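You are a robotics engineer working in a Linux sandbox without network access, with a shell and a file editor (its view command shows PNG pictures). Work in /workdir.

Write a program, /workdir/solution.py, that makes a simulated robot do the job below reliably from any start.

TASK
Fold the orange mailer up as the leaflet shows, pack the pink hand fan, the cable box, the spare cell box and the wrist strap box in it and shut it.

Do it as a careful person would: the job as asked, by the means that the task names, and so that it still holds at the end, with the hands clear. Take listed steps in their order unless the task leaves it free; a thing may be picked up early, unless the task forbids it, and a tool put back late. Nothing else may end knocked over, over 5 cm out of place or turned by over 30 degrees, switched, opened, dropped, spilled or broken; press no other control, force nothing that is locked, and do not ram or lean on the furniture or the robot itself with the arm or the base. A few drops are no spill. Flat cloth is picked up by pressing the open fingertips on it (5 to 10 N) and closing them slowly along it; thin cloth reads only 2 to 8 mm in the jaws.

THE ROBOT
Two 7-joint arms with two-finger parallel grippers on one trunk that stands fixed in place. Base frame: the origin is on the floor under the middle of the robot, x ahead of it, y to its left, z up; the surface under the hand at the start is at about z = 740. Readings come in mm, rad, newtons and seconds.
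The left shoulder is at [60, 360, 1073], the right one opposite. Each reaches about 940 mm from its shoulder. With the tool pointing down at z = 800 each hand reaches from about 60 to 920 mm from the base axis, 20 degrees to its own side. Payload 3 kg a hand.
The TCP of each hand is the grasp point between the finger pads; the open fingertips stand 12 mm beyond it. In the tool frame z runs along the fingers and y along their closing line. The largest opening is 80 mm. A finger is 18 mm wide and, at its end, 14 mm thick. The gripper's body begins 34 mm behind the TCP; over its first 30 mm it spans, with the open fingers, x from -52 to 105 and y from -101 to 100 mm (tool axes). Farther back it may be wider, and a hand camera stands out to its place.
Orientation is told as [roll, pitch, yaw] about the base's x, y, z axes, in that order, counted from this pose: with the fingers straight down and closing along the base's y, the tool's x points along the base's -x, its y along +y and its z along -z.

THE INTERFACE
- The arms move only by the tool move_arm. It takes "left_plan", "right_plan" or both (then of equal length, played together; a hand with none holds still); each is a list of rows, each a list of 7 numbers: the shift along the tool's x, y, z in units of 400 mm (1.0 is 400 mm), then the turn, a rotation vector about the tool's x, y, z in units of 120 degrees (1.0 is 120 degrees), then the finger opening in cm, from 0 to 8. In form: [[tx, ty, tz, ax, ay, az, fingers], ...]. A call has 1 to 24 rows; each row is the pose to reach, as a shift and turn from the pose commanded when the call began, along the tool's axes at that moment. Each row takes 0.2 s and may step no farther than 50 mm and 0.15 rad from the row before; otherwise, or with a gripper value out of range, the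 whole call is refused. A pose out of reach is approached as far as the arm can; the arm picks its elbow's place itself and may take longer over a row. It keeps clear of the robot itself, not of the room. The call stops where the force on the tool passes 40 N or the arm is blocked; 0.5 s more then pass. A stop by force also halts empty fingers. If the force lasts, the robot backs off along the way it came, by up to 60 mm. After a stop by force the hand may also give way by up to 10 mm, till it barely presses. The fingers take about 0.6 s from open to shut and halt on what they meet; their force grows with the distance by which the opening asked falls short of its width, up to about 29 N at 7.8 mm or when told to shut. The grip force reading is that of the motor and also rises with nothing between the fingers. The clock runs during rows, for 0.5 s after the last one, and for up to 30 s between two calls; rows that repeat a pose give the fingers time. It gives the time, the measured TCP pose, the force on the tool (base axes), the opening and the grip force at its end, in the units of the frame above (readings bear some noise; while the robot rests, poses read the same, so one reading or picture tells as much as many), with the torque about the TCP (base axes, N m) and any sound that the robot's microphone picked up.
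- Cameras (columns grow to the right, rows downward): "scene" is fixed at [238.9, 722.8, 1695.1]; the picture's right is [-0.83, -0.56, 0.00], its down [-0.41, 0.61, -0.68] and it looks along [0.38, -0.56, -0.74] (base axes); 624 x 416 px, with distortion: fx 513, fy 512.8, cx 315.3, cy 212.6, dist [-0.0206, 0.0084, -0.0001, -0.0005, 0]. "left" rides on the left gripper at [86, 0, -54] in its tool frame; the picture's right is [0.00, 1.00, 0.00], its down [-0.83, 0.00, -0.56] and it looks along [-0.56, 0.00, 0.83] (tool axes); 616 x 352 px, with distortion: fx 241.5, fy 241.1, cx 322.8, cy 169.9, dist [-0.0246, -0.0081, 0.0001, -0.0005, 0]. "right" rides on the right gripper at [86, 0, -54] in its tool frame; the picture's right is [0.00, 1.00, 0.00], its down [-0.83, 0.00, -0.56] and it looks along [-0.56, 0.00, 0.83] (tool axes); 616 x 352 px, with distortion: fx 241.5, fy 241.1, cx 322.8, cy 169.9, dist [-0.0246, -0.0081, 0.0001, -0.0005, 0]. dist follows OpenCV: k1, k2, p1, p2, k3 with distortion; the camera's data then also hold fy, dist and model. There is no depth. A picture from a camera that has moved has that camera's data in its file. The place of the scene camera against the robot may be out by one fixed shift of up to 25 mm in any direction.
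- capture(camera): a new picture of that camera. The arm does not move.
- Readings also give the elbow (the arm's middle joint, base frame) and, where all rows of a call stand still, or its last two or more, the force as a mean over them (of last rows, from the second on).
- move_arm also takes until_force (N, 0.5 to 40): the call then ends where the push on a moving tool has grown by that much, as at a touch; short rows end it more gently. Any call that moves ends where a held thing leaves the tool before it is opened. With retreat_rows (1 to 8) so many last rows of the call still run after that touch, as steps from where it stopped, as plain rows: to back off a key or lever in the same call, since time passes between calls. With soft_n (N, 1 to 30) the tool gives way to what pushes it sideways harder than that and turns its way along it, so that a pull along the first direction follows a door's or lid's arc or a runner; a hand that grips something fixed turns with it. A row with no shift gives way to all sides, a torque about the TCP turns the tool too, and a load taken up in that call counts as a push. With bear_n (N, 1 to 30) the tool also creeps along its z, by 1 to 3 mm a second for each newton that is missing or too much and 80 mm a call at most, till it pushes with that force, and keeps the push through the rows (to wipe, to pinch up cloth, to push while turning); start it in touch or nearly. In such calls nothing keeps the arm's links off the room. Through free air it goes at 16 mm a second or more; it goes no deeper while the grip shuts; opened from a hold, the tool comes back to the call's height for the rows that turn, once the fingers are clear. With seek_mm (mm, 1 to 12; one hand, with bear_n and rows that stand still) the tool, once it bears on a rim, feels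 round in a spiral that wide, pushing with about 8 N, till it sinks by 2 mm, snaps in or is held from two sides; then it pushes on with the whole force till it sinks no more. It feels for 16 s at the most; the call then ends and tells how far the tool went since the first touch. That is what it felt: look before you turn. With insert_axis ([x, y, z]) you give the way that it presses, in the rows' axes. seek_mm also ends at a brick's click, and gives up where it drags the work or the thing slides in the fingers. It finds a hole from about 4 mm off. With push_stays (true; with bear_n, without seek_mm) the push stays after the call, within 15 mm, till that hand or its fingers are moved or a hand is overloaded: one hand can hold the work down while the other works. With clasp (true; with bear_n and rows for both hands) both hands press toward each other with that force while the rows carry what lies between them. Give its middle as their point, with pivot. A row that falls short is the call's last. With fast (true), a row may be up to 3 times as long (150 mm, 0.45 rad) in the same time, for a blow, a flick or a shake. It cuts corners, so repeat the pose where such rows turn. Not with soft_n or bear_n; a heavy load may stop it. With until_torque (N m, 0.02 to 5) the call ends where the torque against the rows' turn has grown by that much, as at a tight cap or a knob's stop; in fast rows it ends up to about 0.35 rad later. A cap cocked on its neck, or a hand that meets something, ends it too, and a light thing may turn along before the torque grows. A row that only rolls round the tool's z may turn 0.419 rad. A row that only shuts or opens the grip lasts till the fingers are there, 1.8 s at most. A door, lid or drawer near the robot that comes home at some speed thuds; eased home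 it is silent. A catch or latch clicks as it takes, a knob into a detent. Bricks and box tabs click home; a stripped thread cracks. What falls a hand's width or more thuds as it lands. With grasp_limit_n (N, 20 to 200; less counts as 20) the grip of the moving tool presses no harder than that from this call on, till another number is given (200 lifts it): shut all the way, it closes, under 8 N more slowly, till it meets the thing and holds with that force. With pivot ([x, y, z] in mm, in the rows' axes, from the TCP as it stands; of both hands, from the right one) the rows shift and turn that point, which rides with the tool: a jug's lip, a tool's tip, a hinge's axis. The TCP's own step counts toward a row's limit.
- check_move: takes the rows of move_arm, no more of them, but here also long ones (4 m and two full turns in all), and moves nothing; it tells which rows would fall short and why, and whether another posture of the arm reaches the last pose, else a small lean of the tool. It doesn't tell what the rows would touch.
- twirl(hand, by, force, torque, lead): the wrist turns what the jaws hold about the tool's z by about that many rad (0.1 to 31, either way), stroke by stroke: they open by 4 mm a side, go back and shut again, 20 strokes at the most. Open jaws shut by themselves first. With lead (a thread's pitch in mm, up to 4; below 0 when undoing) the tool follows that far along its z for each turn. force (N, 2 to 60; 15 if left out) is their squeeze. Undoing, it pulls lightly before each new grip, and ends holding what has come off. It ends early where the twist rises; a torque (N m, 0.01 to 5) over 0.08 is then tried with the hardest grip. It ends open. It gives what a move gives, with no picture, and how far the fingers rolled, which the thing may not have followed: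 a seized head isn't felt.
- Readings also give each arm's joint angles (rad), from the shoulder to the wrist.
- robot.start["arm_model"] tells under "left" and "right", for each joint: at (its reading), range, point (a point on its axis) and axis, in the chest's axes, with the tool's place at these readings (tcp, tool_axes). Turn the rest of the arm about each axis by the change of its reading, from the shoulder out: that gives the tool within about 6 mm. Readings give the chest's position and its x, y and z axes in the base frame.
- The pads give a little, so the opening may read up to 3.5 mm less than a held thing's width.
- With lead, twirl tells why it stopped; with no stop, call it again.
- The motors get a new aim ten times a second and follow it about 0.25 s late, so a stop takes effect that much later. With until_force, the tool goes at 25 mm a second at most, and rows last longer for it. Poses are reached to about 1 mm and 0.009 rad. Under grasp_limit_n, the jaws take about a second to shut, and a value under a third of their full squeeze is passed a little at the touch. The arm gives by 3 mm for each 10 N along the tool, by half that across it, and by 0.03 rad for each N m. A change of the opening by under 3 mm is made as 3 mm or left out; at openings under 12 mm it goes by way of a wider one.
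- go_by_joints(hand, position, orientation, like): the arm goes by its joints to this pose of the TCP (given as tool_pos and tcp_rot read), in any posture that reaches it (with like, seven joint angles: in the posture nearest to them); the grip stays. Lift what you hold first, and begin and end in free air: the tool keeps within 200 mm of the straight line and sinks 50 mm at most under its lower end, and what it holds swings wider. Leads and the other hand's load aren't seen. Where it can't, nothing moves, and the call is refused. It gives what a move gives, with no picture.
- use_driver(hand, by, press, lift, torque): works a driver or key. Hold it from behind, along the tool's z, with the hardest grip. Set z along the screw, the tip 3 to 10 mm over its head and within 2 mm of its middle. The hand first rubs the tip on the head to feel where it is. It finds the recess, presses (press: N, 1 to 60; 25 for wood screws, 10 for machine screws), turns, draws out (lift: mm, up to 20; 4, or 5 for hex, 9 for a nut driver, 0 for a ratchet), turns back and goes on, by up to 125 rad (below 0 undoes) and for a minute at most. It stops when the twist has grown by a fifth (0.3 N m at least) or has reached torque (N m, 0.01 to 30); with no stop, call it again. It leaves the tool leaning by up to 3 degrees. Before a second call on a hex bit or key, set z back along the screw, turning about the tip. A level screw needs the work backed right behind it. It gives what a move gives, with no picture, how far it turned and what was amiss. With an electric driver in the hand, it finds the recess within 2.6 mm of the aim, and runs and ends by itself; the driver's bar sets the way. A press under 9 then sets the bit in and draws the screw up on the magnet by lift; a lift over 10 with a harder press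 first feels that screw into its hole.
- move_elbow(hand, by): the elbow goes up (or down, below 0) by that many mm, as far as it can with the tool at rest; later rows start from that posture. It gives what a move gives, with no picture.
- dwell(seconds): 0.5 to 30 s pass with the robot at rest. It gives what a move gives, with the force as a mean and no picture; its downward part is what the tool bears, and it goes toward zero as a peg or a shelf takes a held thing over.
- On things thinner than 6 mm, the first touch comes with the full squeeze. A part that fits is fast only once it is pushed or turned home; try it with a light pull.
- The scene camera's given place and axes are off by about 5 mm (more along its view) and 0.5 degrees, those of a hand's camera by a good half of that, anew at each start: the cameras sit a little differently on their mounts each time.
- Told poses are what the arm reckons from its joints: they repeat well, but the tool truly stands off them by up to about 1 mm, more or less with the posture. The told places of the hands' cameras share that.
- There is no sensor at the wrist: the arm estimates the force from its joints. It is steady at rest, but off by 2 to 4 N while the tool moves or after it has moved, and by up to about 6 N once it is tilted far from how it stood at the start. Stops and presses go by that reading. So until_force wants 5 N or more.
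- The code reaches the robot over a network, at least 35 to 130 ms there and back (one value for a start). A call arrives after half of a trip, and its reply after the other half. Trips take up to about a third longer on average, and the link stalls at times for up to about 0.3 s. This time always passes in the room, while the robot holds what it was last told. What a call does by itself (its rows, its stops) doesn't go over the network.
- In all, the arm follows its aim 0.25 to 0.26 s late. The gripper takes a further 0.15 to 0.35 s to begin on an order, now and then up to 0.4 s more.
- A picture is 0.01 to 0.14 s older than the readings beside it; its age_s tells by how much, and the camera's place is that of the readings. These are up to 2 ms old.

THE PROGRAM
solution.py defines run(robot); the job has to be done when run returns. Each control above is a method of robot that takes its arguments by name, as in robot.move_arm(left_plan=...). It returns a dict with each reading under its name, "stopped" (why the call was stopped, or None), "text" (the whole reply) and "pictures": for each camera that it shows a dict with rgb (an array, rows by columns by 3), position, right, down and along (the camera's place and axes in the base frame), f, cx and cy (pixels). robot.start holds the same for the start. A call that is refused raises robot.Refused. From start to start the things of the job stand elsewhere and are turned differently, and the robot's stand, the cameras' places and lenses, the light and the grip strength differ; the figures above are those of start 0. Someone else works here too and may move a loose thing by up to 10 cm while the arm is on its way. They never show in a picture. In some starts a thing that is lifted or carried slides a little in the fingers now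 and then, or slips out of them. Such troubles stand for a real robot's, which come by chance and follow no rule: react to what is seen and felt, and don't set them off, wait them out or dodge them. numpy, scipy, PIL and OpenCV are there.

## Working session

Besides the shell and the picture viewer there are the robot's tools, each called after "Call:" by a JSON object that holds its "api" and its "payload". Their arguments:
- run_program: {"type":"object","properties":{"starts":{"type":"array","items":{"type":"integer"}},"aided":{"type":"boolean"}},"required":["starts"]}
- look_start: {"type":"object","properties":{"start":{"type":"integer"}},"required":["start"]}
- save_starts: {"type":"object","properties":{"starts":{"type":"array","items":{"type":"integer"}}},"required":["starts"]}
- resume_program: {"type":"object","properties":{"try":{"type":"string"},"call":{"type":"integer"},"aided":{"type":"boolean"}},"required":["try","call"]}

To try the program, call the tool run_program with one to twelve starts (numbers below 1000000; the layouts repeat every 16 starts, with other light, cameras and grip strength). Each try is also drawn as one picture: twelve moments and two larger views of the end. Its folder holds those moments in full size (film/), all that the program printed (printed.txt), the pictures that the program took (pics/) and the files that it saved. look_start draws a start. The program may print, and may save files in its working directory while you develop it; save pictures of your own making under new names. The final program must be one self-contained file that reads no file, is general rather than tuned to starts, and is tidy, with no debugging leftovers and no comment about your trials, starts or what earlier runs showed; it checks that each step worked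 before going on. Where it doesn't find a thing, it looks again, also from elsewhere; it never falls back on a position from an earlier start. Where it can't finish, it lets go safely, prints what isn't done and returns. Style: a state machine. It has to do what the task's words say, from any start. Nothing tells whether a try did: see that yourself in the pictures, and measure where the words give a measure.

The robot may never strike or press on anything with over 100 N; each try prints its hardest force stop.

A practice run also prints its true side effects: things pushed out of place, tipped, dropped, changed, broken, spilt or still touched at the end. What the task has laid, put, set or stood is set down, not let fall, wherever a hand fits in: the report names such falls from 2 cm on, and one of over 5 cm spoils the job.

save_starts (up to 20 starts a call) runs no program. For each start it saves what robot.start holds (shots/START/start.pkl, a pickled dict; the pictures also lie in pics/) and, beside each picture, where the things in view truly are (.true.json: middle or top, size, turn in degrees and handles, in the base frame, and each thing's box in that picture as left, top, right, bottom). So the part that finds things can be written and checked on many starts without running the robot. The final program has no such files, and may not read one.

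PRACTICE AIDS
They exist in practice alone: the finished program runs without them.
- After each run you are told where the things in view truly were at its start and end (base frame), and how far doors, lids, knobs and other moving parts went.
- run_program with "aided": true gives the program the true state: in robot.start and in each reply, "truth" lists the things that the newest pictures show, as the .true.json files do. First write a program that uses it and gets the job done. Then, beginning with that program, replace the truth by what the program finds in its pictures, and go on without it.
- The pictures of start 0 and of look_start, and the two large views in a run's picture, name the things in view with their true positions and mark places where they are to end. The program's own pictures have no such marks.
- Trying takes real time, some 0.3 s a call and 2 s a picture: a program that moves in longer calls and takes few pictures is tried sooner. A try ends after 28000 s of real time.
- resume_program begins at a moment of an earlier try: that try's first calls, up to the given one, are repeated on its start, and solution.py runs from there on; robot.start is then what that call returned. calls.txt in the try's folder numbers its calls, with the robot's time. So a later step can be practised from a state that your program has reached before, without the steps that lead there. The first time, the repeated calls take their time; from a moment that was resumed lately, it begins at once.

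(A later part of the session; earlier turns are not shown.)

```bash
cd /workdir/dev; cat motion.py model.py sight.py
```

```text
import re

import numpy as np
from scipy.spatial.transform import Rotation

HANDS = ("left", "right")
SIDES = (1, -1)
MIRROR = {"left": -1, "right": 1}
ROWS = 22                                    # per call, which keeps its turn under half a circle
TABLE_Z = 740.0
TIP = 12.0                                   # fingertips beyond the TCP
SHOULDER = {"left": np.array([60.0, 360.0]), "right": np.array([60.0, -360.0])}
TOOL_DOWN = np.diag([-1.0, 1.0, -1.0])
UP = np.array([0.0, 0.0, 1.0])


class StepFailed(Exception):
    """A step did not have its effect; the state machine decides what follows."""


def sind(a):
    return np.sin(np.radians(a))


def cosd(a):
    return np.cos(np.radians(a))


def vec(*v):
    return np.array(v, float)


def unit(v):
    return np.asarray(v, float) / np.linalg.norm(v)


def turn(axis, degrees):
    return Rotation.from_rotvec(unit(axis) * np.radians(degrees)).as_matrix()


def wrap(degrees, period=360.0):
    return (degrees + period / 2) % period - period / 2


def sweep(a, b, step):
    """Values from a (left out) to b, no farther apart than step."""
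    return np.linspace(a, b, max(1, int(np.ceil(abs(b - a) / step))) + 1)[1:]


class Pose:
    """A TCP pose in the base frame, with the opening of the jaws in mm."""

    def __init__(self, p, R, gap):
        self.p, self.R, self.gap = np.array(p, float), R, float(gap)

    def moved(self, shift):
        return Pose(self.p + shift, self.R, self.gap)

    def opened(self, gap):
        return Pose(self.p, self.R, gap)

    def turned(self, axis, degrees):
        return Pose(self.p, self.R @ turn(axis, degrees), self.gap)

    def at_height(self, z):
        return self.moved(UP * (TABLE_Z + z - self.p[2]))


def spare_reach(hand, pose):
    """How much farther, in mm, the arm could stretch at this pose."""
    wrist = pose.p - 210 * pose.R[:, 2] - np.r_[SHOULDER[hand], 1073.0]
    along = wrist @ pose.R[:, 2]
    return 715 - np.hypot(np.sqrt(wrist @ wrist - along ** 2) - 88, along)


def twist(hand, pose):
    """How far the camera has turned outward from facing the robot, within the wrist's range."""
    return 75 + wrap(MIRROR[hand] * np.degrees(np.arctan2(-pose.R[1, 0], -pose.R[0, 0])) - 75)


def turn_between(hand, a, b):
    """The rotation vector from one pose to another, the long way round where the wrist needs it."""
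    short, change = Rotation.from_matrix(a.R.T @ b.R).as_rotvec(), twist(hand, b) - twist(hand, a)
    if abs(change) > 150 and change * MIRROR[hand] * (a.R @ short)[2] < 0:
        return short - 2 * np.pi * unit(short)
    return short


def comfortable(hand, pose, spare):
    """Whether a pose with the fingers roughly down leaves the arm stretch, room and wrist twist."""
    wrist = (pose.p - 210 * pose.R[:, 2])[:2] - SHOULDER[hand]
    bearing = MIRROR[hand] * np.degrees(np.arctan2(wrist[1], wrist[0]))
    yaw, radius = twist(hand, pose), np.linalg.norm(wrist)
    bent_back = np.degrees(np.arccos(min(1, -pose.R[2, 2]))) * (pose.R[:2, 2] @ wrist > 0)
    return (spare_reach(hand, pose) > spare and radius > 303 + spare / 2 and wrist[0] > 170 + spare
            and bent_back < radius / 10 - 3 and -80 < yaw < 252 and -105 < yaw - bearing < 195)


class Frame:
    """A frame on the table top. With side -1 it is mirrored, so that one
    description of a fold serves both halves of the mailer and both hands."""

    def __init__(self, x, y, yaw, side=1):
        self.x, self.y, self.yaw, self.side = x, y, yaw, side
        self.origin = vec(x, y, TABLE_Z)
        self.axes = turn(UP, yaw) @ np.diag([side, 1.0, 1.0])
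        self.worker, self.helper = HANDS[::-side]

    def on(self, side):
        return Frame(self.x, self.y, self.yaw, side)

    def point(self, p):
        return self.origin + np.asarray(p, float) @ self.axes.T

    def direction(self, d):
        return self.axes @ np.asarray(d, float)

    def local(self, p):
        return (np.asarray(p, float) - self.origin) @ self.axes

    def pose(self, p, fingers, camera, gap, across=0.0, along=TIP):
        """The pose whose tool point (0, across, along) lies at p."""
        z = unit(self.direction(fingers))
        x = self.direction(camera)
        x = unit(x - z * (x @ z))
        R = np.column_stack([x, np.cross(z, x), z])
        return Pose(self.point(p) - R @ vec(0, self.side * across, along), R, gap)


class Arms:
    """Absolute moves of both arms on top of the robot's relative rows."""

    def __init__(self, robot):
        self.robot, self.reading = robot, robot.start
        self.aim = {hand: self.pose(hand) for hand in HANDS}
        self.clicks = 0
        self.trails = {}                     # the way that each loaded hand has come

    def pose(self, hand):
        R = Rotation.from_euler("xyz", self.reading[hand + "_tcp_rot"]).as_matrix() @ TOOL_DOWN
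        return Pose(self.reading[hand + "_tool_pos"], R, np.clip(self.gap(hand), 0, 80))

    def gap(self, hand):
        return self.reading[hand + "_grip_width"]

    def force(self, hand):
        return np.array(self.reading[hand + "_contact_force"])

    def holds(self, hand):
        return self.reading[hand + "_grasp_force"] > 3.5 and self.gap(hand) > self.aim[hand].gap + 1

    def go(self, hand, path, **options):
        return self.together({hand: path}, **options)

    def together(self, paths, step=40.0, swing=0.14, **options):
        """Lead hands through their waypoints in step; step and swing bound one row."""
        paths = {h: p if isinstance(p, list) else [p] for h, p in paths.items()}
        rows = {h: [self.aim[h]] for h in paths}
        for i in range(max(map(len, paths.values()))):
            legs = {h: (rows[h][-1], p[min(i, len(p) - 1)]) for h, p in paths.items()}
            turns = {h: turn_between(h, a, b) for h, (a, b) in legs.items()}
            count = max(max(np.linalg.norm(b.p - a.p) / step, np.linalg.norm(turns[h]) / swing)
                        for h, (a, b) in legs.items())
            for t in sweep(0, 1, 1 / max(count, 1)):
                for h, (a, b) in legs.items():
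                    R = a.R @ Rotation.from_rotvec(turns[h] * t).as_matrix()
                    rows[h].append(Pose(a.p + (b.p - a.p) * t, R, b.gap))
        for first in range(1, max(map(len, rows.values())), ROWS):
            aims = dict(self.aim)
            stop = self._play({h: r[first:first + ROWS] for h, r in rows.items()}, options)
            row = re.search(r"row (\d+)", stop or "")
            done = first + (int(row.group(1)) if row else 1 if stop else ROWS)
            for hand, trail in self.trails.items():
                trail += rows.get(hand, [])[first:done - bool(stop)]
            if stop and "held thing" in stop and not self.trails:
                rest = {h: rows[h][min(done, len(rows[h]) - 1):] if h in rows else aims[h] for h in HANDS}
                return self.together(rest, step, swing, **options)
            if stop:
                raise StepFailed(stop)

    def _play(self, rows, options):
        plans = {}
        for hand, poses in rows.items():
            a = self.aim[hand]
            plans[hand + "_plan"] = [
                np.r_[a.R.T @ (b.p - a.p) / 400,
                      Rotation.from_matrix(a.R.T @ b.R).as_rotvec() / np.radians(120),
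                      b.gap / 10].tolist() for b in poses]
        self._take(self.robot.move_arm(**plans, **options))
        self.aim.update({hand: poses[-1] for hand, poses in rows.items()})
        if self.reading["stopped"]:
            self._settle(HANDS)
            return self.reading["stopped"]
        short = re.findall(r"(left|right) hand out of reach\D*(\d+)", self.reading["text"])
        if short:
            self.aim.update({hand: poses[int(short[0][1]) - 1] for hand, poses in rows.items()})
            self._settle([hand for hand, _ in short])
            return f"row {short[0][1]} was out of reach"

    def _take(self, reading):
        self.reading = reading
        self.clicks += sum(line.count("click") for line in re.findall(r"heard:.*", reading["text"]))

    def _settle(self, hands):
        for hand in hands:
            self.aim[hand] = self.pose(hand).opened(self.aim[hand].gap)

    def unwind(self, hand, pose):
        """If the upper arm has wound itself round, come to this pose again in the plain posture,
        in which the elbow stands a little outward when the hand reaches down."""
        if 0 < self.reading[hand + "_joint angles"][2] < 0.6:
            return
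        rot = Rotation.from_matrix(pose.R @ TOOL_DOWN).as_euler("xyz")
        bearing = MIRROR[hand] * np.arctan2(*(pose.p[:2] - SHOULDER[hand])[::-1])
        like = [bearing - 0.3, 0.0, 0.3, 2.4, 0.4, 0.9, bearing - np.radians(twist(hand, pose))]
        self._take(self.robot.go_by_joints(hand=hand, position=pose.p.tolist(), orientation=rot.tolist(), like=like))
        self.aim[hand] = pose.opened(self.aim[hand].gap)

    def swing_elbow(self, hand, by):
        """Lower an elbow that stands outward, which takes the forearm away from the other one, or raise it."""
        if np.prod(self.reading[hand + "_joint angles"][1:3]) > 0:
            self._take(self.robot.move_elbow(hand=hand, by=by))

    def jaws(self, hand, gap):
        self.go(hand, self.aim[hand].opened(gap))

    def release(self, hand, gap=30):
        """Open, and twist a little so that no card clings to a pad."""
        free = self.aim[hand].opened(gap)
        self.go(hand, free)
        self.go(hand, [free.turned(UP, 10), free.turned(UP, 10), free])

    def wait(self, seconds):
        while seconds >= 0.5:
            self._take(self.robot.dwell(seconds=min(seconds, 30)))
            seconds -= 30

    def press(self, hand, touch, depth):
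        """Ease down on a level surface met at the pose touch, and aim depth mm into it."""
        self.go(hand, touch.moved(6 * UP), step=14)
        self.bear_down(hand, touch, depth)

    def bear_down(self, hand, touch, depth):
        """The arm gives way outward as it presses, so its aim is also drawn toward the shoulder."""
        inward = np.r_[unit(SHOULDER[hand] - touch.p[:2]), 0]
        self.go(hand, [touch, touch.moved((0.37 * inward - UP) * depth)], step=2)

    def rise(self, height):
        self.together({hand: aim.at_height(max(height, aim.p[2] - TABLE_Z)) for hand, aim in self.aim.items()}, step=25)

    def back_off(self):
        """Put back what is carried, let go and draw the hands out of the work, the one that presses last."""
        trails, self.trails = self.trails, {}
        for hand, trail in trails.items():
            if self.holds(hand):
                self.go(hand, trail[::-1], step=12)
        for hand in sorted(HANDS, key=lambda hand: self.force(hand)[2]):
            self.jaws(hand, max(self.pose(hand).gap, min(self.gap(hand) + 16, 50)))
            fingers = self.aim[hand].R[:, 2]
            self.go(hand, self.aim[hand].moved(10 * UP - fingers * (140 if fingers[2] > -0.5 else 45)), step=10)
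        self.rise(300)

    def true_aims(self):
        """In free air each hand stands where it is told to, whatever stops have done to its aim."""
        self._settle([hand for hand in HANDS if np.linalg.norm(self.pose(hand).p - self.aim[hand].p) > 2.5])
from collections import namedtuple
from motion import *
# ---------------------------------------------------------------- the things

CARD = 3.0


def slab(outline, low, high):
    """The corners of an upright convex prism."""
    return np.array([(x, y, z) for z in (low, high) for x, y in outline], float)


def rectangle(x0, x1, y0, y1):
    return [(x0, y0), (x1, y0), (x1, y1), (x0, y1)]


def die_cut():
    """The blank's panels as name: (parent, point on the crease, crease axis, corners).
    X runs along the base's long side and Y toward the lid; side panels carry their side."""
    tuck = [(97.5, 278.7), (97.5, 327), (94.5, 337), (87, 344.5), (77, 347.3)]
    ear = [(110, 72), (175.3, 72), (175.3, 126), (150, 139.5), (110, 142)]
    wing = [(102.3, 146), (120, 150), (135.5, 160.5), (150, 176), (167.7, 204), (167.7, 248.5), (102.3, 272)]
    panels = {"base": (None, (0, 0), (1, 0), rectangle(-113.2, 113.2, -69, 69)),
              "front": ("base", (0, -69), (-1, 0), rectangle(-110, 110, -144.6, -69)),
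              "back": ("base", (0, 69), (1, 0), rectangle(-110, 110, 69, 144)),
              "lid": ("back", (0, 144), (1, 0), rectangle(-102.3, 102.3, 144, 278.7)),
              "tuck": ("lid", (0, 278.7), (1, 0), tuck + [(-x, y) for x, y in tuck[::-1]])}
    for s in SIDES:
        for name, parent, crease, outline in (
                ("front ear", "front", 110, [(x, -y) for x, y in ear]),
                ("back ear", "back", 110, ear),
                ("wing", "lid", 102.3, wing),
                ("outer", "base", 113.2, rectangle(113.2, 188.4, -70.5, 70.5)),
                ("rim", ("outer", s), 188.4, rectangle(188.4, 195, -68, 68)),
                ("inner", ("rim", s), 195, [(195, -66.5), (268.7, -63.7), (268.7, 63.7), (195, 66.5)])):
            panels[name, s] = (parent, (s * crease, 0), (0, -s), [(s * x, y) for x, y in outline])
    return {name: (parent, vec(*crease, CARD / 2), vec(*axis, 0), slab(outline, 0, CARD))
            for name, (parent, crease, axis, outline) in panels.items()}


PANELS = die_cut()
SIDE_WALL = ("outer", "rim", "inner", "back ear", "front ear")
PLACE = ("x", "y", "yaw")
Grip = namedtuple("Grip", "tips camera width squeeze packs")


class Thing(dict):
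    """What is known of a thing: its place on the table and the figures of its shape."""

    def frame(self, side=1):
        return Frame(self["x"], self["y"], self["yaw"], side)

    def but(self, changes):
        return type(self)({**self, **dict(changes)})

    def moved(self, shift):
        return self.but({"x": self["x"] + shift[0], "y": self["y"] + shift[1]})

    def solids(self):
        frame = self.frame()
        return [frame.point(corners) + UP * self.get("z", 0) for corners in self.shape()]

    def bounds(self):
        """Boxes around the parts, in the thing's own frame."""
        return [(corners.min(0), corners.max(0)) for corners in self.shape()]

    def cloud(self):
        """Points spread over the tops of the parts."""
        points = [(x, y, high[2] + self.get("z", 0)) for low, high in self.bounds()
                  for x in (low[0], *sweep(low[0], high[0], 15)) for y in (low[1], *sweep(low[1], high[1], 15))]
        return self.frame().point(points)


class Mailer(Thing):
    """Also holds the angle of every crease, under the name of the panel that it carries."""

    def shape(self):
        placed = {None: (np.eye(3), np.zeros(3))}
        for name, (parent, crease, axis, _) in PANELS.items():
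            R, shift = placed[parent]
            folded = R @ turn(axis, self[name]) if self[name] else R
            placed[name] = folded, shift + (R - folded) @ crease
        return [panel[3] @ placed[name][0].T + placed[name][1] for name, panel in PANELS.items()]


class Carton(Thing):
    """A small box; its size is given as it lies: length, width, height."""
< truncated lines 353-367 >
... span - 3, span == width)
                for camera, span in (((1, 0), width), ((-1, 0), width), ((0, 1), length), ((0, -1), length))]


class Fan(Thing):
    """The fan lies on the rim of its head and the end of its handle, the head toward X."""

    period = 360

    def shape(self):
        ring = [(cosd(a), sind(a)) for a in range(0, 360, 20)]
        head = slab([(59 + 27.5 * c, 27.5 + 27.5 * s) for c, s in ring], -27.5, 27.5)
        handle = slab([(-86, 6), (-80, 0), (30, 8), (27, 47), (-82, 40), (-87, 34)], -10.7, 10.7)
        return [head[:, [0, 2, 1]], handle[:, [0, 2, 1]] + vec(0, self["offset"], 0)]

    def postures(self):
        return [self.but({"offset": offset}) for offset in (4.0, -4.0)]

    def grips(self):
        return [Grip(vec(-15, self["offset"], 31), vec(camera, 0, 0), 21.5, 0, camera < 0) for camera in SIDES]


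GOODS = {"hand fan": Fan(colour="pink", offset=4.0),
         "spare cell box": Carton(colour="blue", size=(70, 24, 24)),
         "cable box": Carton(colour="white", size=(60, 36, 20)),
         "wrist strap box": Carton(colour="green", size=(50, 34, 18))}
import cv2
from scipy import ndimage
from model import *
# ---------------------------------------------------------------- seeing

ANGLE_SPREAD = 20.0                          # how far a crease may be off its guess, degrees


def hull(pixels):
    return cv2.convexHull(pixels.astype(np.float32), returnPoints=False).ravel()


def sample(image, pixels, outside=0.0, order=1):
    return ndimage.map_coordinates(image, [pixels[..., 1], pixels[..., 0]], order=order, cval=outside)


class View:
    """An undistorted picture of a hand camera, with the hand's own parts masked."""

    def __init__(self, picture, tool, mount):
        self.focal, self.centre = vec(picture["f"], picture["fy"]), vec(picture["cx"], picture["cy"])
        lens = np.vstack([np.column_stack([np.diag(self.focal), self.centre]), UP])
        rgb = cv2.undistort(np.ascontiguousarray(picture["rgb"]), lens, np.array(picture["dist"]))
        self.rgb = cv2.GaussianBlur(rgb.astype(np.float32), (0, 0), 0.7)
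        self.position = np.array(picture["position"], float)
        self.axes = np.column_stack([picture[name] for name in ("right", "down", "along")])
        self.mount, self.tints = mount, {}
        half = tool.gap / 2
        finger = vec((half - 5, 17), (half + 20, 17), (half + 36, -34), (half - 12, -34))
        parts = [slab(finger * (s, 1), -14, 14)[:, [2, 0, 1]] for s in SIDES]
        parts.append(slab(rectangle(-25, 25, -150, 150), -50, -30))
        self.seen = 1 - self.draw([part @ tool.R.T + tool.p for part in parts])

    def project(self, points):
        local = ((points - self.position) @ self.axes - self.mount[:3]) @ cv2.Rodrigues(np.radians(self.mount[3:]))[0]
        return local[..., :2] / np.maximum(local[..., 2:], 10) * self.focal + self.centre

    def on_plane(self, pixel, height):
        ray = self.axes @ np.r_[(pixel - self.centre) / self.focal, 1]
        return self.position + ray * (TABLE_Z + height - self.position[2]) / min(ray[2], -1e-3)

    def draw(self, solids):
        image = np.zeros(self.rgb.shape[:2], np.float32)
        for pixels in map(self.project, solids):
            cv2.fillConvexPoly(image, np.round(pixels[hull(pixels)] * 8).astype(np.int32), 1.0, shift=3)
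        return image

    def ignore(self, things):
        self.seen = self.seen * (1 - self.draw([solid for thing in things for solid in thing.solids()]))
        return self

    def centred(self, thing, spot):
        """The thing, shifted so that the middle of its outline is seen at the spot."""
        rows, columns = np.nonzero(self.draw(thing.solids()) * self.seen)
        if not len(rows):
            return thing
        return thing.moved(spot - self.on_plane(vec(columns.mean(), rows.mean()), spot[2] - TABLE_Z))

    def shows(self, thing):
        return sample(self.seen, self.project(np.vstack(thing.solids()))).min() > 0.5

    def tint(self, colour):
        """About 1 where a pixel has that colour and 0 on the grey table."""
        if colour not in self.tints:
            r, g, b = cv2.split(self.rgb)
            if colour == "pale":
                least = self.rgb.min(2)
                value = (least / (cv2.medianBlur(least.astype(np.uint8), 151) + 1.0) - 1) / 0.8 * (b > 0.85 * g)
            elif colour == "white":
                value = self.tint("pale") * (self.rgb.min(2) > 0.8 * self.rgb.max(2))
            else:
                more, less, grey, full, gate = {"orange": (r, g, -0.03, 0.29, b < 0.97 * g),
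                                                "pink": (r, g, -0.04, 0.18, b > 0.92 * g),
                                                "blue": (b, r, 0.05, 0.27, b > g),
                                                "green": (g, r, 0.03, 0.23, g > b)}[colour]
                value = ((more - less) / (more + less + 40) - grey) / (full - grey) * gate
            self.tints[colour] = np.clip(value, 0, 1).astype(np.float32)
        return self.tints[colour]

    def strength(self, colour):
        """Like tint, but print and gloss count as part of the goods."""
        return self.tint(colour) if colour in ("orange", "white") else np.maximum(self.tint(colour), self.tint("pale"))

    def overlap(self, thing, margin=5):
        """Pixels where the thing is expected and its colour is seen, and where either is."""
        expected = self.draw(thing.solids())
        found = (self.strength(thing["colour"]) > 0.5) * cv2.dilate(expected, np.ones((2 * margin + 1,) * 2))
        return vec((expected * found * self.seen).sum(), (np.maximum(expected, found) * self.seen).sum())

    def match_outline(self, thing, search):
        """Pair points on the thing's expected outline with the edges of its colour nearby.
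        Returns a function from the thing's corners to the weighted misses in pixels."""
        solids = thing.solids()
        corners = np.vstack(solids)
        ends, start = [], 0
        for pixels in map(self.project, solids):
            ring = hull(pixels)
            for i, j in zip(ring, np.roll(ring, -1)):
                count = min(int(np.linalg.norm(pixels[j] - pixels[i]) / 4), 40)
                ends += [(start + i, start + j, (k + 0.5) / count) for k in range(count)]
            start += len(pixels)
        i, j, t = np.array(ends).reshape(-1, 3).T
        i, j, t = i.astype(int), j.astype(int), t[:, None]
        along = self.project(corners[j]) - self.project(corners[i])
        outward = along[:, ::-1] * (1, -1) / np.linalg.norm(along, axis=1, keepdims=True)
        expected = self.project(corners[i] * (1 - t) + corners[j] * t)
        steps = np.arange(-search - 1, search + 2)
        lines = expected[:, None] + steps[:, None] * outward[:, None]
        level = sample(self.strength(thing["colour"]), lines) - 0.5
        falls = (level[:, :-1] > 0) & (level[:, 1:] <= 0)
        offsets = np.where(falls, steps[:-1] + level[:, :-1] / np.maximum(-np.diff(level), 1e-6), np.inf)
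        offset = offsets[np.arange(len(i)), np.abs(offsets).argmin(1)]
        use = (np.isfinite(offset) & (sample(self.seen, lines).min(1) > 0.9)
               & (sample(self.draw(solids), expected + 3 * outward) < 0.1))
        # Upright faces are often too dark to tell, so edges on the table count less.
        weight = np.where(np.minimum(corners[i, 2], corners[j, 2]) > TABLE_Z + 1, 1.0, 0.4)
        i, j, t, outward, weight = i[use], j[use], t[use], outward[use], weight[use]
        edge = expected[use] + offset[use, None] * outward
        return lambda c: weight * ((self.project(c[i] * (1 - t) + c[j] * t) - edge) * outward).sum(1)


def agreement(views, thing, margin=5):
    both, either = sum(view.overlap(thing, margin) for view in views)
    return both / max(either, 1)


def fit(views, thing, names=PLACE, mounts=(), searches=(12, 8, 5, 3, 3)):
    """Refine the named figures of a thing, and the given camera mounts, from its outline."""
    spread = np.r_[np.full(len(names), ANGLE_SPREAD), np.tile([3, 3, 3, 0.4, 0.4, 0.4], len(mounts))]
    guess = np.r_[[thing[name] for name in names], np.zeros(6 * len(mounts))]

    def adopt(values):
        for mount, part in zip(mounts, values[len(names):].reshape(-1, 6)):
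            mount[:] = part
        return thing.but(zip(names, values))

    def misses(values):
        corners = np.vstack(adopt(values).solids())
        return np.concatenate([match(corners) for match in matches])

    values = guess.copy()
    for search in searches:
        matches = [view.match_outline(adopt(values), search) for view in views]
        miss = misses(values)
        slope = np.column_stack([misses(values + step) - miss for step in 0.01 * np.eye(len(values))]) / 0.01
        change = np.zeros(len(values))
        for _ in range(4):
            weighted = slope.T / (1 + ((miss + slope @ change) / (search / 4)) ** 2)
            change = np.linalg.solve(weighted @ slope + np.diag(spread ** -2),
                                     (guess - values) / spread ** 2 - weighted @ miss)
        values += change
    return adopt(values)


def search_place(views, mailer, radius, spin):
    """The place near the mailer's last one at which most of it falls on orange pixels."""
    points = np.array([0.85 * c + 0.15 * corners.mean(0) for corners in mailer.shape() for c in corners[len(corners) // 2:]])
    steps = np.arange(-radius, radius + 1, 14.0)
    shifts = np.stack(np.meshgrid(steps, steps, [0.0]), -1).reshape(-1, 1, 3)
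    images = [cv2.blur(view.strength("orange") - 0.5, (7, 7)) * view.seen for view in views]
    found = []
    for yaw in mailer["yaw"] + np.arange(-spin, spin + 1, 5.0):
        placed = mailer.but({"yaw": yaw}).frame().point(points) + shifts
        score = sum(sample(image, view.project(placed), order=0).sum(1) for view, image in zip(views, images))
        dx, dy, _ = shifts[score.argmax(), 0]
        found.append(mailer.but(zip(PLACE, (mailer["x"] + dx, mailer["y"] + dy, yaw))))
    return max(found, key=lambda candidate: agreement(views, candidate, 30))


def find_good(views, good, plausible, whole=True, least=0.65):
    """The best match for one of the goods, in any posture, at a plausible spot; else None."""
    found = []
    size = np.ptp(np.vstack(good.postures()[0].shape()), axis=0)
    for view in views:
        blobs = (view.tint(good["colour"]) * view.seen > 0.5).astype(np.uint8)
        blobs = cv2.morphologyEx(blobs, cv2.MORPH_OPEN, np.ones((3, 3)))
        _, _, stats, middles = cv2.connectedComponentsWithStats(cv2.morphologyEx(blobs, cv2.MORPH_CLOSE, np.ones((5, 5))))
        for area, middle in zip(stats[1:, cv2.CC_STAT_AREA], middles[1:]):
            spot = view.on_plane(middle, size[2] / 2)
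            scale = view.focal[0] / ((spot - view.position) @ view.axes[:, 2])
            if not (0.2 < area / (size[0] * size[1] * scale ** 2) < 3.5 and plausible(spot)):
                continue
            for rank, posture in enumerate(good.postures()):
                turned = [view.centred(posture.but(zip(PLACE, (*spot[:2], yaw))), spot) for yaw in range(0, good.period, 20)]
                best = fit([view], max(turned, key=lambda t: view.overlap(t, 0)[0]), searches=(int(25 * scale) + 3, 6, 3))
                best = fit(views, best, searches=(4, 3))
                scores = sorted((agreement([v], best, round(8 * scale)) for v in views if v.shows(best) or not whole),
                                reverse=True)
                if scores and scores[0] > least and plausible(best.frame().origin):
                    found.append((sum(scores[:2]) * (0.96 if rank else 1) * (1 if view.shows(best) else 0.85), best))
    return max(found, key=lambda pair: pair[0], default=(0, None))[1]


class Ground:
    """A map of the table: its front edge and the distance to the nearest foreign thing."""

    CELL, CORNER, SHAPE = 5.0, vec(150, -750), (200, 300)

    def __init__(self, views, things):
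        cells = np.stack(np.indices(self.SHAPE), -1) * self.CELL + self.CORNER
        points = np.dstack([cells, np.full(self.SHAPE, TABLE_Z)])
        middle = np.abs(cells - (570, -50)).max(2, where=[True, False], initial=0) < 150
        bare, other = np.zeros((2, *self.SHAPE), bool)
        for view in views:
            hidden = cv2.dilate(view.draw([solid for thing in things for solid in thing.solids()]), np.ones((9, 9)))
            pixels = view.project(points)
            seen = sample(view.seen * (1 - hidden), pixels) > 0.9
            r, g, b = (np.log(sample(cv2.blur(c, (3, 3)), pixels) + 5) for c in cv2.split(view.rgb))
            shade = np.dstack([r - g, b - g, g])
            off = shade - np.median(shade[seen & middle & (np.abs(cells[..., 1]) < 480)], 0)
            grey = np.linalg.norm(off / (0.1, 0.07, 0.55), axis=2) < 1
            bare |= seen & grey
            other |= seen & ~grey
        bare = ndimage.binary_opening(bare, iterations=2)
        parts, _ = ndimage.label(bare)
        bare = np.isin(parts, parts[middle & bare])
        first = bare.argmax(0)
        sighted = bare.any(0) & other[first - 2, np.arange(self.SHAPE[1])]
        self.edge = self.CORNER[0] + self.CELL * np.median(first[sighted])
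        past_edge = cells[..., 0] > self.edge + 20
        self.span = cells[0, (bare & past_edge & (cells[..., 0] < self.edge + 400)).sum(0) > 8, 1][[0, -1]]
        on_table = past_edge & (cells[..., 1] > self.span[0] + 15) & (cells[..., 1] < self.span[1] - 15)
        taken = ndimage.binary_opening(other & ~bare & on_table, iterations=2)
        taken = np.maximum.accumulate(taken, 0)          # what is behind a thing is not known
        rim = cells[taken & ~ndimage.binary_erosion(taken, border_value=1)][::2]
        self.obstacles = np.column_stack([rim, np.full(len(rim), TABLE_Z + 150)])
        self.distance = ndimage.distance_transform_edt(~taken) * self.CELL

    def bears(self, point):
        return self.edge - 10 < point[0] < 920 and self.span[0] - 10 < point[1] < self.span[1] + 10

    def is_free(self, points, room):
        """Whether all points lie on the table with that much room around them."""
        x, y, _ = points.T
        return (x.min() > self.edge + room and self.span[0] + room / 2 < y.min() and y.max() < self.span[1] - room / 2
                and sample(self.distance, ((points[:, :2] - self.CORNER) / self.CELL)[:, ::-1], order=0).min() > room)


def refit_mailer(views, mailer, expected):
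    """The mailer's place and crease angles; those named in expected may have changed by any amount."""
    mailer = fit(views, mailer.but(expected), searches=(12, 8))
    for name, likely in expected.items():
        mailer = max((mailer.but({name: angle}) for angle in (likely, *range(0, 121, 12))),
                     key=lambda m: agreement(views, m, 30) - abs(m[name] - likely) / 30000)
    return fit(views, mailer, (*PLACE, *(name for name in PANELS if mailer[name])), searches=(8, 5, 3, 3))
```

```bash
cd /workdir/dev; cat fold.py
```

```text
from model import *
# ---------------------------------------------------------------- folding
# Poses are given in the mailer's frame, mirrored so that X points to the working hand.
# Card springs back by almost half, so each crease is bent well past square and held.

OUT, REAR = vec(1, 0, 0), vec(0, 1, 0)
WALL, RIM = 76.5, 78.2                       # heights of the front and the side walls
DOUBLE_WALL = 9.4


def leaning(toward, degrees):
    """A finger direction, tipped from straight down."""
    return toward * sind(degrees) - UP * cosd(degrees)


def upright(frame, p, camera=-REAR, gap=80):
    return frame.pose(p, -UP, camera, gap)


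def pin_pose(frame, spot, toward, lean, gap):
    """Fingertips on the flat blank, the hand leaning away from the work."""
    return frame.pose((*spot, CARD + 9 * sind(lean)), leaning(toward, lean), -toward, gap)


class Rake:
    """Both fingers side by side, swinging a panel about its crease with their flanks."""

    GAP = 50

    def __init__(self, frame, crease, inward, length):
        self.frame, self.crease, self.inward, self.length = frame, vec(*crease, 0), inward, length

    def pose(self, u, z, lean=0.0, skew=0.0, roll=0.0):
        """The leading edge of the tips lies u inside the crease and z over the table."""
        Q = turn(UP, skew) @ turn(self.inward, -roll) @ turn(np.cross(self.inward, UP), lean)
        ahead = Q @ self.inward
        return self.frame.pose(self.crease + self.inward * u + UP * z - 9 * ahead, Q @ -UP, -ahead, self.GAP)

    def at(self, angle, lean, depth, push):
        """The pose that holds the panel at this angle, the tips depth mm past its free edge."""
        out, inner = vec(-cosd(angle), sind(angle)), vec(sind(angle), cosd(angle))
        edge = vec(0, CARD / 2) + out * self.length - inner * CARD / 2
        slope = min(lean, 90 - angle)
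        return self.pose(*(edge + depth * vec(sind(slope), -cosd(slope)) + push * vec(cosd(lean), sind(lean))), lean)

    def hover(self, z):
        return self.pose(-self.length - 10, z)

    def walk_under(self, arms, push, lean):
        """Get the fingertips lower than the cut edge of a flat panel: one finger lifts the
        edge a little by friction, the other steps in beside it. Returns the shift felt."""
        hand, inward, u = self.frame.worker, self.frame.direction(self.inward), -self.length
        skew, roll = np.degrees(vec(4.0, 7.0) / (self.GAP + 28))
        arms.go(hand, self.pose(u - 10, 6, 0, skew), step=20)
        idle = arms.force(hand)
        arms.go(hand, [self.pose(u - 10, z, 0, skew) for z in (2, -2)], step=1.2)
        over_table = (arms.force(hand) - idle)[2] > 1.5
        z = floor = arms.pose(hand).p[2] - TABLE_Z - TIP + 0.4 if over_table else 0.6
        arms.go(hand, [self.pose(u - 10, z, 0, skew), self.pose(u - 1, z, 0, skew)], step=2.5)
        u -= 1
        for _ in range(7):
            lack = push + (arms.force(hand) - idle) @ inward
            z -= arms.pose(hand).p[2] - TABLE_Z - TIP - floor
            if lack < 1.0:
                break
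            u += min(3.0, lack / 2.2)
            arms.go(hand, self.pose(u, z, 0, skew), step=1.5)
        else:
            raise StepFailed("the fingers found no edge to push on")
        felt = (arms.pose(hand).p - self.pose(-self.length - 1.3, 0).p) @ inward
        arms.go(hand, [self.pose(u, z + 3.5, 0, skew, roll), self.pose(u + 2, z + 3.5, 0, 0, roll),
                       self.pose(u + 0.5, z + 3.5, 0, -skew, roll), self.pose(u + 3, z + 7.5, 0.85 * lean, -skew),
                       self.pose(u + 4, z + 7.5, lean)], step=2)
        if (idle - arms.force(hand)) @ inward < 0.4 * push:
            raise StepFailed("the edge slipped off the fingers")
        return inward * felt + UP * floor


class Flap:
    """An end panel of the flat blank: it is raked upright and then serves as a handle."""

    def __init__(self, name, crease, length, inset, overbend, seconds, enough):
        self.name, self.crease, self.length, self.inset = name, crease, length, inset
        self.overbend, self.seconds, self.enough = overbend, seconds, enough
        self.inward = -np.sign(crease) * REAR

    def rake(self, frame):
        return Rake(frame, (12, self.crease), self.inward, self.length)

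    def raked(self, frame, angle, slack=0.0):
        return self.rake(frame).at(angle, np.interp(angle, [10, 40, 95, 148], [8, 16, 19, 30]),
                                   np.interp(angle, [10, 45, 80], [5, 6, 13]), np.interp(angle, [10, 30], [5, 3]) - slack)

    def pinned(self, frame):
        return pin_pose(frame, (-12, self.crease + self.inward[1] * self.inset), -self.inward, 21, 80)

    def handle(self, frame, camera, angle=93, gap=0):
        rising = UP * sind(angle) - self.inward * cosd(angle)
        return frame.pose(vec(25, self.crease, CARD / 2) + (self.length - 41) * rising, -rising, camera * OUT, gap)

    def fold(self, scene, frame):
        arms, worker, helper = scene.arms, frame.worker, frame.helper
        rake, pin, angle = self.rake(frame), self.pinned(frame), scene.mailer[self.name]
        start = rake.hover(0) if angle < 10 else self.raked(frame, angle, slack=20)
        arms.together({helper: [pin.at_height(130), pin.at_height(45)], worker: [start.at_height(130), start.moved(40 * UP)]})
        scene.confirm(worker)
        arms.press(helper, pin, 11)
        if angle < 10:
            felt = rake.walk_under(arms, push=12, lean=8)
        else:
            felt = np.zeros(3)
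            arms.go(worker, start, step=10)
        angles = [a for a in (*sweep(10, 45, 4), *sweep(45, self.overbend, 7)) if a > angle]
        arms.go(worker, [self.raked(frame, a).moved(felt) for a in angles], step=10)
        arms.wait(self.seconds)
        arms.go(worker, [self.raked(frame, a).moved(felt) for a in sweep(self.overbend, 52, 9)])
        arms.rise(130)


FLAPS = (Flap("front", crease=-69, length=75.6, inset=115, overbend=148, seconds=12, enough=76),
         Flap("tuck", crease=278.7, length=68.6, inset=87, overbend=122, seconds=3, enough=52))


def slide(scene, flap, camera, frames):
    """Draw the mailer over the table by a raised flap."""
    arms, hand = scene.arms, frames[0].worker
    grip = flap.handle(frames[0], camera, max(scene.mailer[flap.name], 82), 70)
    arms.go(hand, [grip.at_height(170), grip.at_height(105)])
    scene.confirm(hand)
    arms.go(hand, grip, step=10)
    arms.jaws(hand, 0)
    if not 1.5 < arms.gap(hand) < 6:
        raise StepFailed("the flap is not in the jaws")
    arms.go(hand, [flap.handle(frame, camera) for frame in frames], step=12, swing=0.06)
    scene.mailer.update(x=frames[-1].x, y=frames[-1].y, yaw=frames[-1].yaw)
    arms.release(hand, 70)
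    arms.go(hand, arms.aim[hand].at_height(170), step=25)


def tuck_grip(frame, angle, tuck, gap=0):
    """The hold on the tuck with back wall and lid at one angle; tuck counts from the table."""
    rising = vec(0, cosd(tuck), sind(tuck))
    return frame.pose(vec(-15, 69 + 209.4 * cosd(angle), CARD / 2 + 209.4 * sind(angle)) + 27 * rising, -rising, OUT, gap)


def fold_back_wall(scene, frame):
    """Lift back wall and lid by the tuck, then push them over from behind."""
    arms, worker, helper = scene.arms, frame.worker, frame.helper

    def behind(radius, angle, gap, lean):
        spot = vec(45, 69, CARD / 2) + turn(OUT, angle) @ vec(0, radius, -CARD / 2)
        return frame.pose(spot, leaning(-REAR, lean), OUT, gap, across=14 + gap / 2)

    def at_root(angle):
        return behind(66, angle, 80, np.interp(angle, [125, 150], [16, 8]))

    pin = pin_pose(frame, (-181, 0), OUT, 26, 60)
    arms.go(helper, [pin.moved(frame.direction((-70, 0, 90))), pin.at_height(40)])
    scene.confirm(worker)
    arms.press(helper, pin, 9)
    angle = scene.mailer["back"]
    if angle < 35:
        grip = tuck_grip(frame, angle, 97, 80)
        arms.go(worker, grip.moved(75 * UP))
        arms.go(worker, grip, step=10)
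        arms.jaws(worker, 0)
        if not 1.5 < arms.gap(worker) < 6:
            raise StepFailed("the tuck is not in the jaws")
        arms.go(worker, [tuck_grip(frame, a, np.interp(a, [0, 60, 128], [97, 120, 86])) for a in sweep(angle, 128, 5)])
        arms.wait(3)
        arms.go(worker, [tuck_grip(frame, a, np.interp(a, [68, 100, 128], [70, 98, 86])) for a in sweep(128, 68, 5)])
        arms.release(worker, 50)
        scene.mailer.update(back=62, tuck=2)
        angle = 62
        arms.go(worker, upright(frame, (0, 203, 263), OUT, 50))
    arms.go(worker, [behind(305, angle - 4.5, 0, 0), behind(270, angle - 7, 0, 0)])
    arms.go(worker, [behind(np.interp(a, [60, 110], [258, 250]), a, np.interp(a, [70, 120], [0, 80]),
                            np.interp(a, [60, 125], [0, 16])) for a in sweep(angle - 7, 125, 6)])
    arms.go(worker, [behind(r, 125, 80, 16) for r in sweep(250, 66, 20)] + [at_root(a) for a in sweep(125, 150, 3)])
    arms.wait(12)
    arms.go(worker, [at_root(a) for a in sweep(150, 125, 5)] + [behind(r, 125, 80, 16) for r in sweep(66, 250, 25)]
            + [behind(250, a, 80, np.interp(a, [90, 125], [0, 16])) for a in sweep(125, 78, 6)])
    arms.together({worker: [arms.aim[worker].moved(60 * UP), upright(frame, (250, 60, 300), OUT)],
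                   helper: [pin.moved(frame.direction((-20, 0, 30))), pin.moved(frame.direction((-90, 0, 110)))]})


def clamp_pose(frame, lift, gap):
    """The helper's hold on the front wall: in the jaws, its top edge under the palm."""
    return frame.pose((-84.5, -69, WALL - 43 + lift), leaning(OUT, 7), -OUT, gap)


def take_clamp(scene, frame):
    arms, helper = scene.arms, frame.helper
    arms.go(helper, [upright(frame, (-240, -75, 170), -OUT, 50), clamp_pose(frame, 70, 50)])
    scene.confirm(frame.worker)
    arms.go(helper, clamp_pose(frame, 12, 50), step=12)
    arms.swing_elbow(helper, -26)
    arms.jaws(helper, 14)
    arms.go(helper, clamp_pose(frame, 1, 14), step=3)
    arms.jaws(helper, 0)
    if not 1.5 < arms.gap(helper) < 6:
        raise StepFailed("the front wall is not in the jaws")
    arms.bear_down(helper, clamp_pose(frame, 0, 0), 9)


def drop_clamp(arms, frame):
    arms.jaws(frame.helper, 30)
    arms.go(frame.helper, clamp_pose(frame, 6, 30))
    arms.release(frame.helper)
    arms.swing_elbow(frame.helper, 60)
    arms.go(frame.helper, [clamp_pose(frame, 70, 30), upright(frame, (-240, -75, 170), -OUT, 30)])


def ear_pose(frame, end, angle, slack=0.0):
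    """The inner face of one finger on an ear; end is 1 for the back ear and -1 for the front."""
    def along(a):
        return vec(cosd(a), -end * sind(a), 0)

    heading = np.clip(angle, -18 if end > 0 else 35, 90)
    roll = np.interp(angle, [0, 20, 45, 80, 120], [27, 22, 16, 15, 13] if end > 0 else [0, 0, 0, 0, 10])
    gap = np.interp(angle, [0, 40, 90], [80, 80, 18] if end > 0 else [48, 36, 18])
    radius = np.interp(angle, [0, 35, 90, 125], [47 if end > 0 else 54, 47, 46, 53])
    Q = turn(OUT, np.interp(angle, [0, 30], [0, 7]) * (end > 0)) @ turn(REAR, roll)
    spot = vec(110, end * 71, 42) + radius * along(angle) + (CARD / 2 + slack) * along(angle - 90) + 9 * along(heading)
    return frame.pose(spot - gap / 2 * Q @ along(heading - 90), Q @ -UP, Q @ along(heading) * end, gap)


def fold_ears(scene, frame):
    """Turn the two ears of one side in, the back one first."""
    arms, worker = scene.arms, frame.worker
    take_clamp(scene, frame)
    for end, angle, slack, approach in ((1, -18, 16, [(40, 0, 60), (40, 0, 0)]), (-1, 0, 26, [(0, 0, 45)])):
        start = ear_pose(frame, end, angle, slack)
        arms.go(worker, [start.moved(frame.direction(shift)) for shift in approach] + [start], step=25)
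        arms.go(worker, [ear_pose(frame, end, a) for a in sweep(angle - 5, 146, 8)], step=13)
        arms.wait(8)
        arms.go(worker, [ear_pose(frame, end, a) for a in sweep(146, 72, 10)] + [ear_pose(frame, end, 72).moved(45 * UP)])
    arms.go(worker, upright(frame, (240, -60, 130), gap=30))
    drop_clamp(arms, frame)


def fold_side(scene, frame):
    """Raise a side wall, roll it over the ears and press its tabs home. Tells whether they clicked."""
    arms, worker = scene.arms, frame.worker
    rake = Rake(frame, (113.2, 0), -OUT, 155)

    def raked(angle):
        return rake.at(angle, np.interp(angle, [4, 15, 40], [10, 25, 36]), np.interp(angle, [4, 20, 35], [5, 23, 28]), 4)

    def hand(x, z, gap, roll=0.0, pitch=5.0):
        """The inner corner of the outer fingertip lies at x, z."""
        Q = turn(OUT, pitch) @ turn(REAR, roll)
        return frame.pose(vec(x, 0, z) - Q @ OUT * gap / 2, Q @ -UP, Q @ -REAR, gap)

    def raising(angle):
        return hand(113.2 + 151 * cosd(angle) - np.interp(angle, [20, 80], [5, 2]), 151 * sind(angle) - 20.5,
                    np.interp(angle, [30, 70], [80, 45]), np.interp(angle, [20, 80], [14, 10]), np.interp(angle, [20, 80], [0, 5]))

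    def on_inner_wall(bend, distance):
        rim = vec(113.2 - 6.6 * sind(bend / 2), 76.7 + 6.6 * cosd(bend / 2))
        return rim + distance * vec(-sind(bend), cosd(bend)) + CARD / 2 * vec(cosd(bend), sind(bend))

    def astride(inner_x, z, outer_x, roll):
        gap = (outer_x - inner_x) / cosd(roll)
        return hand(outer_x, z - gap * sind(roll), gap, roll)

    def rolling(bend):
        distance = min(np.interp(bend, [80, 130], [52, 62]), 41 / max(sind(bend - 90), 0.1))
        return astride(*on_inner_wall(bend, distance), np.interp(bend, [78, 95, 110], [134, 130, 115.5]),
                       np.interp(bend, [100, 135], [10, 0]))

    take_clamp(scene, frame)
    clamp = arms.aim[frame.helper]
    angle, curl = scene.mailer["outer", frame.side], sum(scene.mailer[name, frame.side] for name in ("rim", "inner"))
    if angle < 15:
        arms.go(worker, rake.hover(40))
        felt = rake.walk_under(arms, push=6, lean=10)
        arms.go(worker, [raked(a).moved(felt) for a in (*sweep(4, 24, 2.5), *sweep(24, 58, 5))])
        arms.wait(2)
        arms.go(worker, [raked(a).moved(felt) for a in sweep(58, 15, 8)] + [rake.pose(-175, 40), rake.pose(-175, 100)])
    if curl < 60:
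        arms.go(worker, [hand(285, 100, 80, 14, 0), hand(285, 35, 80, 14, 0)])
        arms.go(worker, [raising(a) for a in sweep(20, 95, 5)])
        arms.go(worker, [hand(*on_inner_wall(bend, 44), 34, 10) for bend in sweep(15, 88, 7)])
        x, z = on_inner_wall(88, 44)
        arms.go(worker, hand(x, z, 0, 10))
        arms.go(worker, [astride(x + 3 + t * (54 - x), z + 16, x + 3 + t * (131 - x), 10) for t in np.linspace(0, 1, 7)])
        arms.go(worker, [rolling(bend) for bend in sweep(76, 112, 4)])
    else:
        arms.go(worker, [hand(215, 130, 80, 40), hand(200, 48, 80, 40)], step=25)
        arms.go(worker, [hand(114.7 + 64 * cosd(a), max(48, 64 * sind(a)), 80, 40) for a in sweep(30, 90, 6)], step=8)
    arms.go(worker, [rolling(bend) for bend in (*sweep(108, 136, 4), *sweep(136, 156, 2.5))], step=8)
    arms.go(worker, hand(115, 36, 18), step=3)
    clicks, pressed = arms.clicks, hand(114.7, 25.5, DOUBLE_WALL)
    for pinch in (6, 5, 4, 7, 4, 3):
        try:
            arms.go(worker, [hand(114.7, 36.5, pinch)] * 5, step=2)
            arms.jaws(worker, DOUBLE_WALL)
            arms.go(worker, pressed, step=1.5)
            # Rocking lets the pinched wall slide between the pads.
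            arms.go(worker, [pressed.turned(REAR, a) for a in (2.5, -2.5, 2.5, -2.5, 0)], swing=0.03)
        except StepFailed:                   # both hands still hold on, so nothing has shifted
            arms.go(frame.helper, clamp, step=2)
        if arms.clicks > clicks:
            break
    arms.go(worker, hand(114.7, 40, 7.5).opened(36), step=5)
    arms.release(worker, 36)
    arms.go(worker, [arms.aim[worker].moved(70 * UP), upright(frame, (280, -30, 150), gap=36)])
    drop_clamp(arms, frame)
    return arms.clicks > clicks


def fold_wing(scene, frame):
    """Poke a wing of the upright lid forward while the helper's palm holds the box down."""
    arms, worker, helper = scene.arms, frame.worker, frame.helper

    def poking(angle, slack=0.0):
        x = 102.3 + 48 * cosd(angle) + CARD / 2 * sind(angle)
        y = 69 - 48 * sind(angle) + CARD / 2 * cosd(angle) + slack + np.interp(angle, [80, 100], [14, 0])
        gap = max(0, 73 - y)
        return frame.pose((x, y + gap / 2, 157), leaning(-OUT, 78), -UP, gap)

    out, aside = frame.direction(OUT), upright(frame, (280, 0, 170), OUT, 0)
    way = [upright(frame, p) for p in ((-290, -50, 130), (-2, -87, WALL + 29), (-2, -84, WALL - 31))]
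    arms.together({helper: way[:2], worker: [aside, poking(0, 18).moved(50 * out)]})
    scene.confirm(helper)
    arms.together({helper: way[2], worker: poking(0, 18)}, step=15)
    arms.press(helper, upright(frame, (-2, -81, WALL - 46)), 10)
    arms.go(worker, [poking(a) for a in sweep(-5, 146, 6)])
    arms.wait(10)
    arms.go(worker, [poking(a) for a in sweep(146, 100, 10)] + [poking(100).moved(100 * out)])
    arms.together({worker: aside, helper: way[1::-1]})


def shut_lid(scene, frame):
    """Crease the tuck, lower the lid, steer the tuck in behind the front wall and press the lid home."""
    arms, worker, helper = scene.arms, frame.worker, frame.helper

    def ray(slope):
        return vec(0, -cosd(slope), sind(slope))

    def ridge(slope):
        return vec(-25, 69, WALL) + 134.7 * ray(slope)

    def fork(tuck, gap, radius=27):
        return frame.pose(ridge(slope) + radius * ray(slope - tuck), -ray(slope - tuck), OUT, gap)

    def lowering(slope):
        spot = ridge(slope) - np.interp(slope, [30, 80], [21, 12]) * ray(slope) + CARD / 2 * ray(slope + 90)
        return frame.pose(spot, leaning(-REAR, np.interp(slope, [30, 80], [30, 8])), OUT, 0, across=14)

    def astride(slope, tuck, gap=None):
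        """One fingertip on the lid and the other on the tuck."""
        on_lid = ridge(slope) - 35 * ray(slope) + CARD / 2 * ray(slope + 90)
        span = ridge(slope) + 44 * ray(slope - tuck) + CARD / 2 * ray(slope - tuck + 90) - on_lid
        gap = gap or np.linalg.norm(span)
        return frame.pose(on_lid, np.cross(OUT, span), OUT, gap, across=-gap / 2)

    slope, tuck = 90 - scene.mailer["lid"], scene.mailer["tuck"]
    hold = frame.pose((-109, -5, RIM + 8.8), leaning(OUT, 78), UP, 80)
    way = [upright(frame, (-300, -20, 200)), upright(frame, (-280, 0, 170), OUT), hold.moved(frame.direction((-60, 0, 40)))]
    arms.go(helper, way)
    scene.confirm(worker)
    arms.go(helper, [hold.moved(frame.direction((-20, 0, 15))), hold.moved(12 * UP)], step=15)
    arms.press(helper, hold, 10)
    if slope > 70:
        arms.go(worker, [upright(frame, (260, 60, 315), OUT), fork(tuck, 80, 95)])
        arms.go(worker, fork(tuck, 80), step=15)
        arms.jaws(worker, 5)
        arms.go(worker, [fork(a, 5) for a in sweep(tuck, 100, 5)])
        arms.wait(8)
        arms.go(worker, [fork(a, 5) for a in sweep(100, 58, 7)])
        arms.jaws(worker, 30)
        arms.go(worker, [fork(58, 30, 90), fork(20, 30, 90)])
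    arms.go(worker, [lowering(slope + 10).moved(40 * UP), lowering(slope + 10)])
    arms.go(worker, [lowering(a) for a in sweep(slope + 10, 30, 4)])
    arms.jaws(worker, 78)
    arms.go(worker, [astride(30, 0, 78), astride(35, 40)], step=12)
    arms.go(worker, [astride(35, a) for a in sweep(40, 112, 4.5)])
    arms.go(worker, [astride(a, 112) for a in sweep(35, 25, 1.5)])
    arms.go(worker, [astride(24, a) for a in sweep(112, 50, 8)])
    arms.go(worker, [astride(a, 2 * a, 70) for a in sweep(24, 1, 1.5)])
    arms.go(worker, arms.aim[worker].moved(-9 * UP), step=1.5)
    arms.wait(12)
    arms.go(worker, arms.aim[worker].moved(30 * UP), step=5)
    arms.together({worker: arms.aim[worker].moved(80 * UP), helper: way[::-1]})
```

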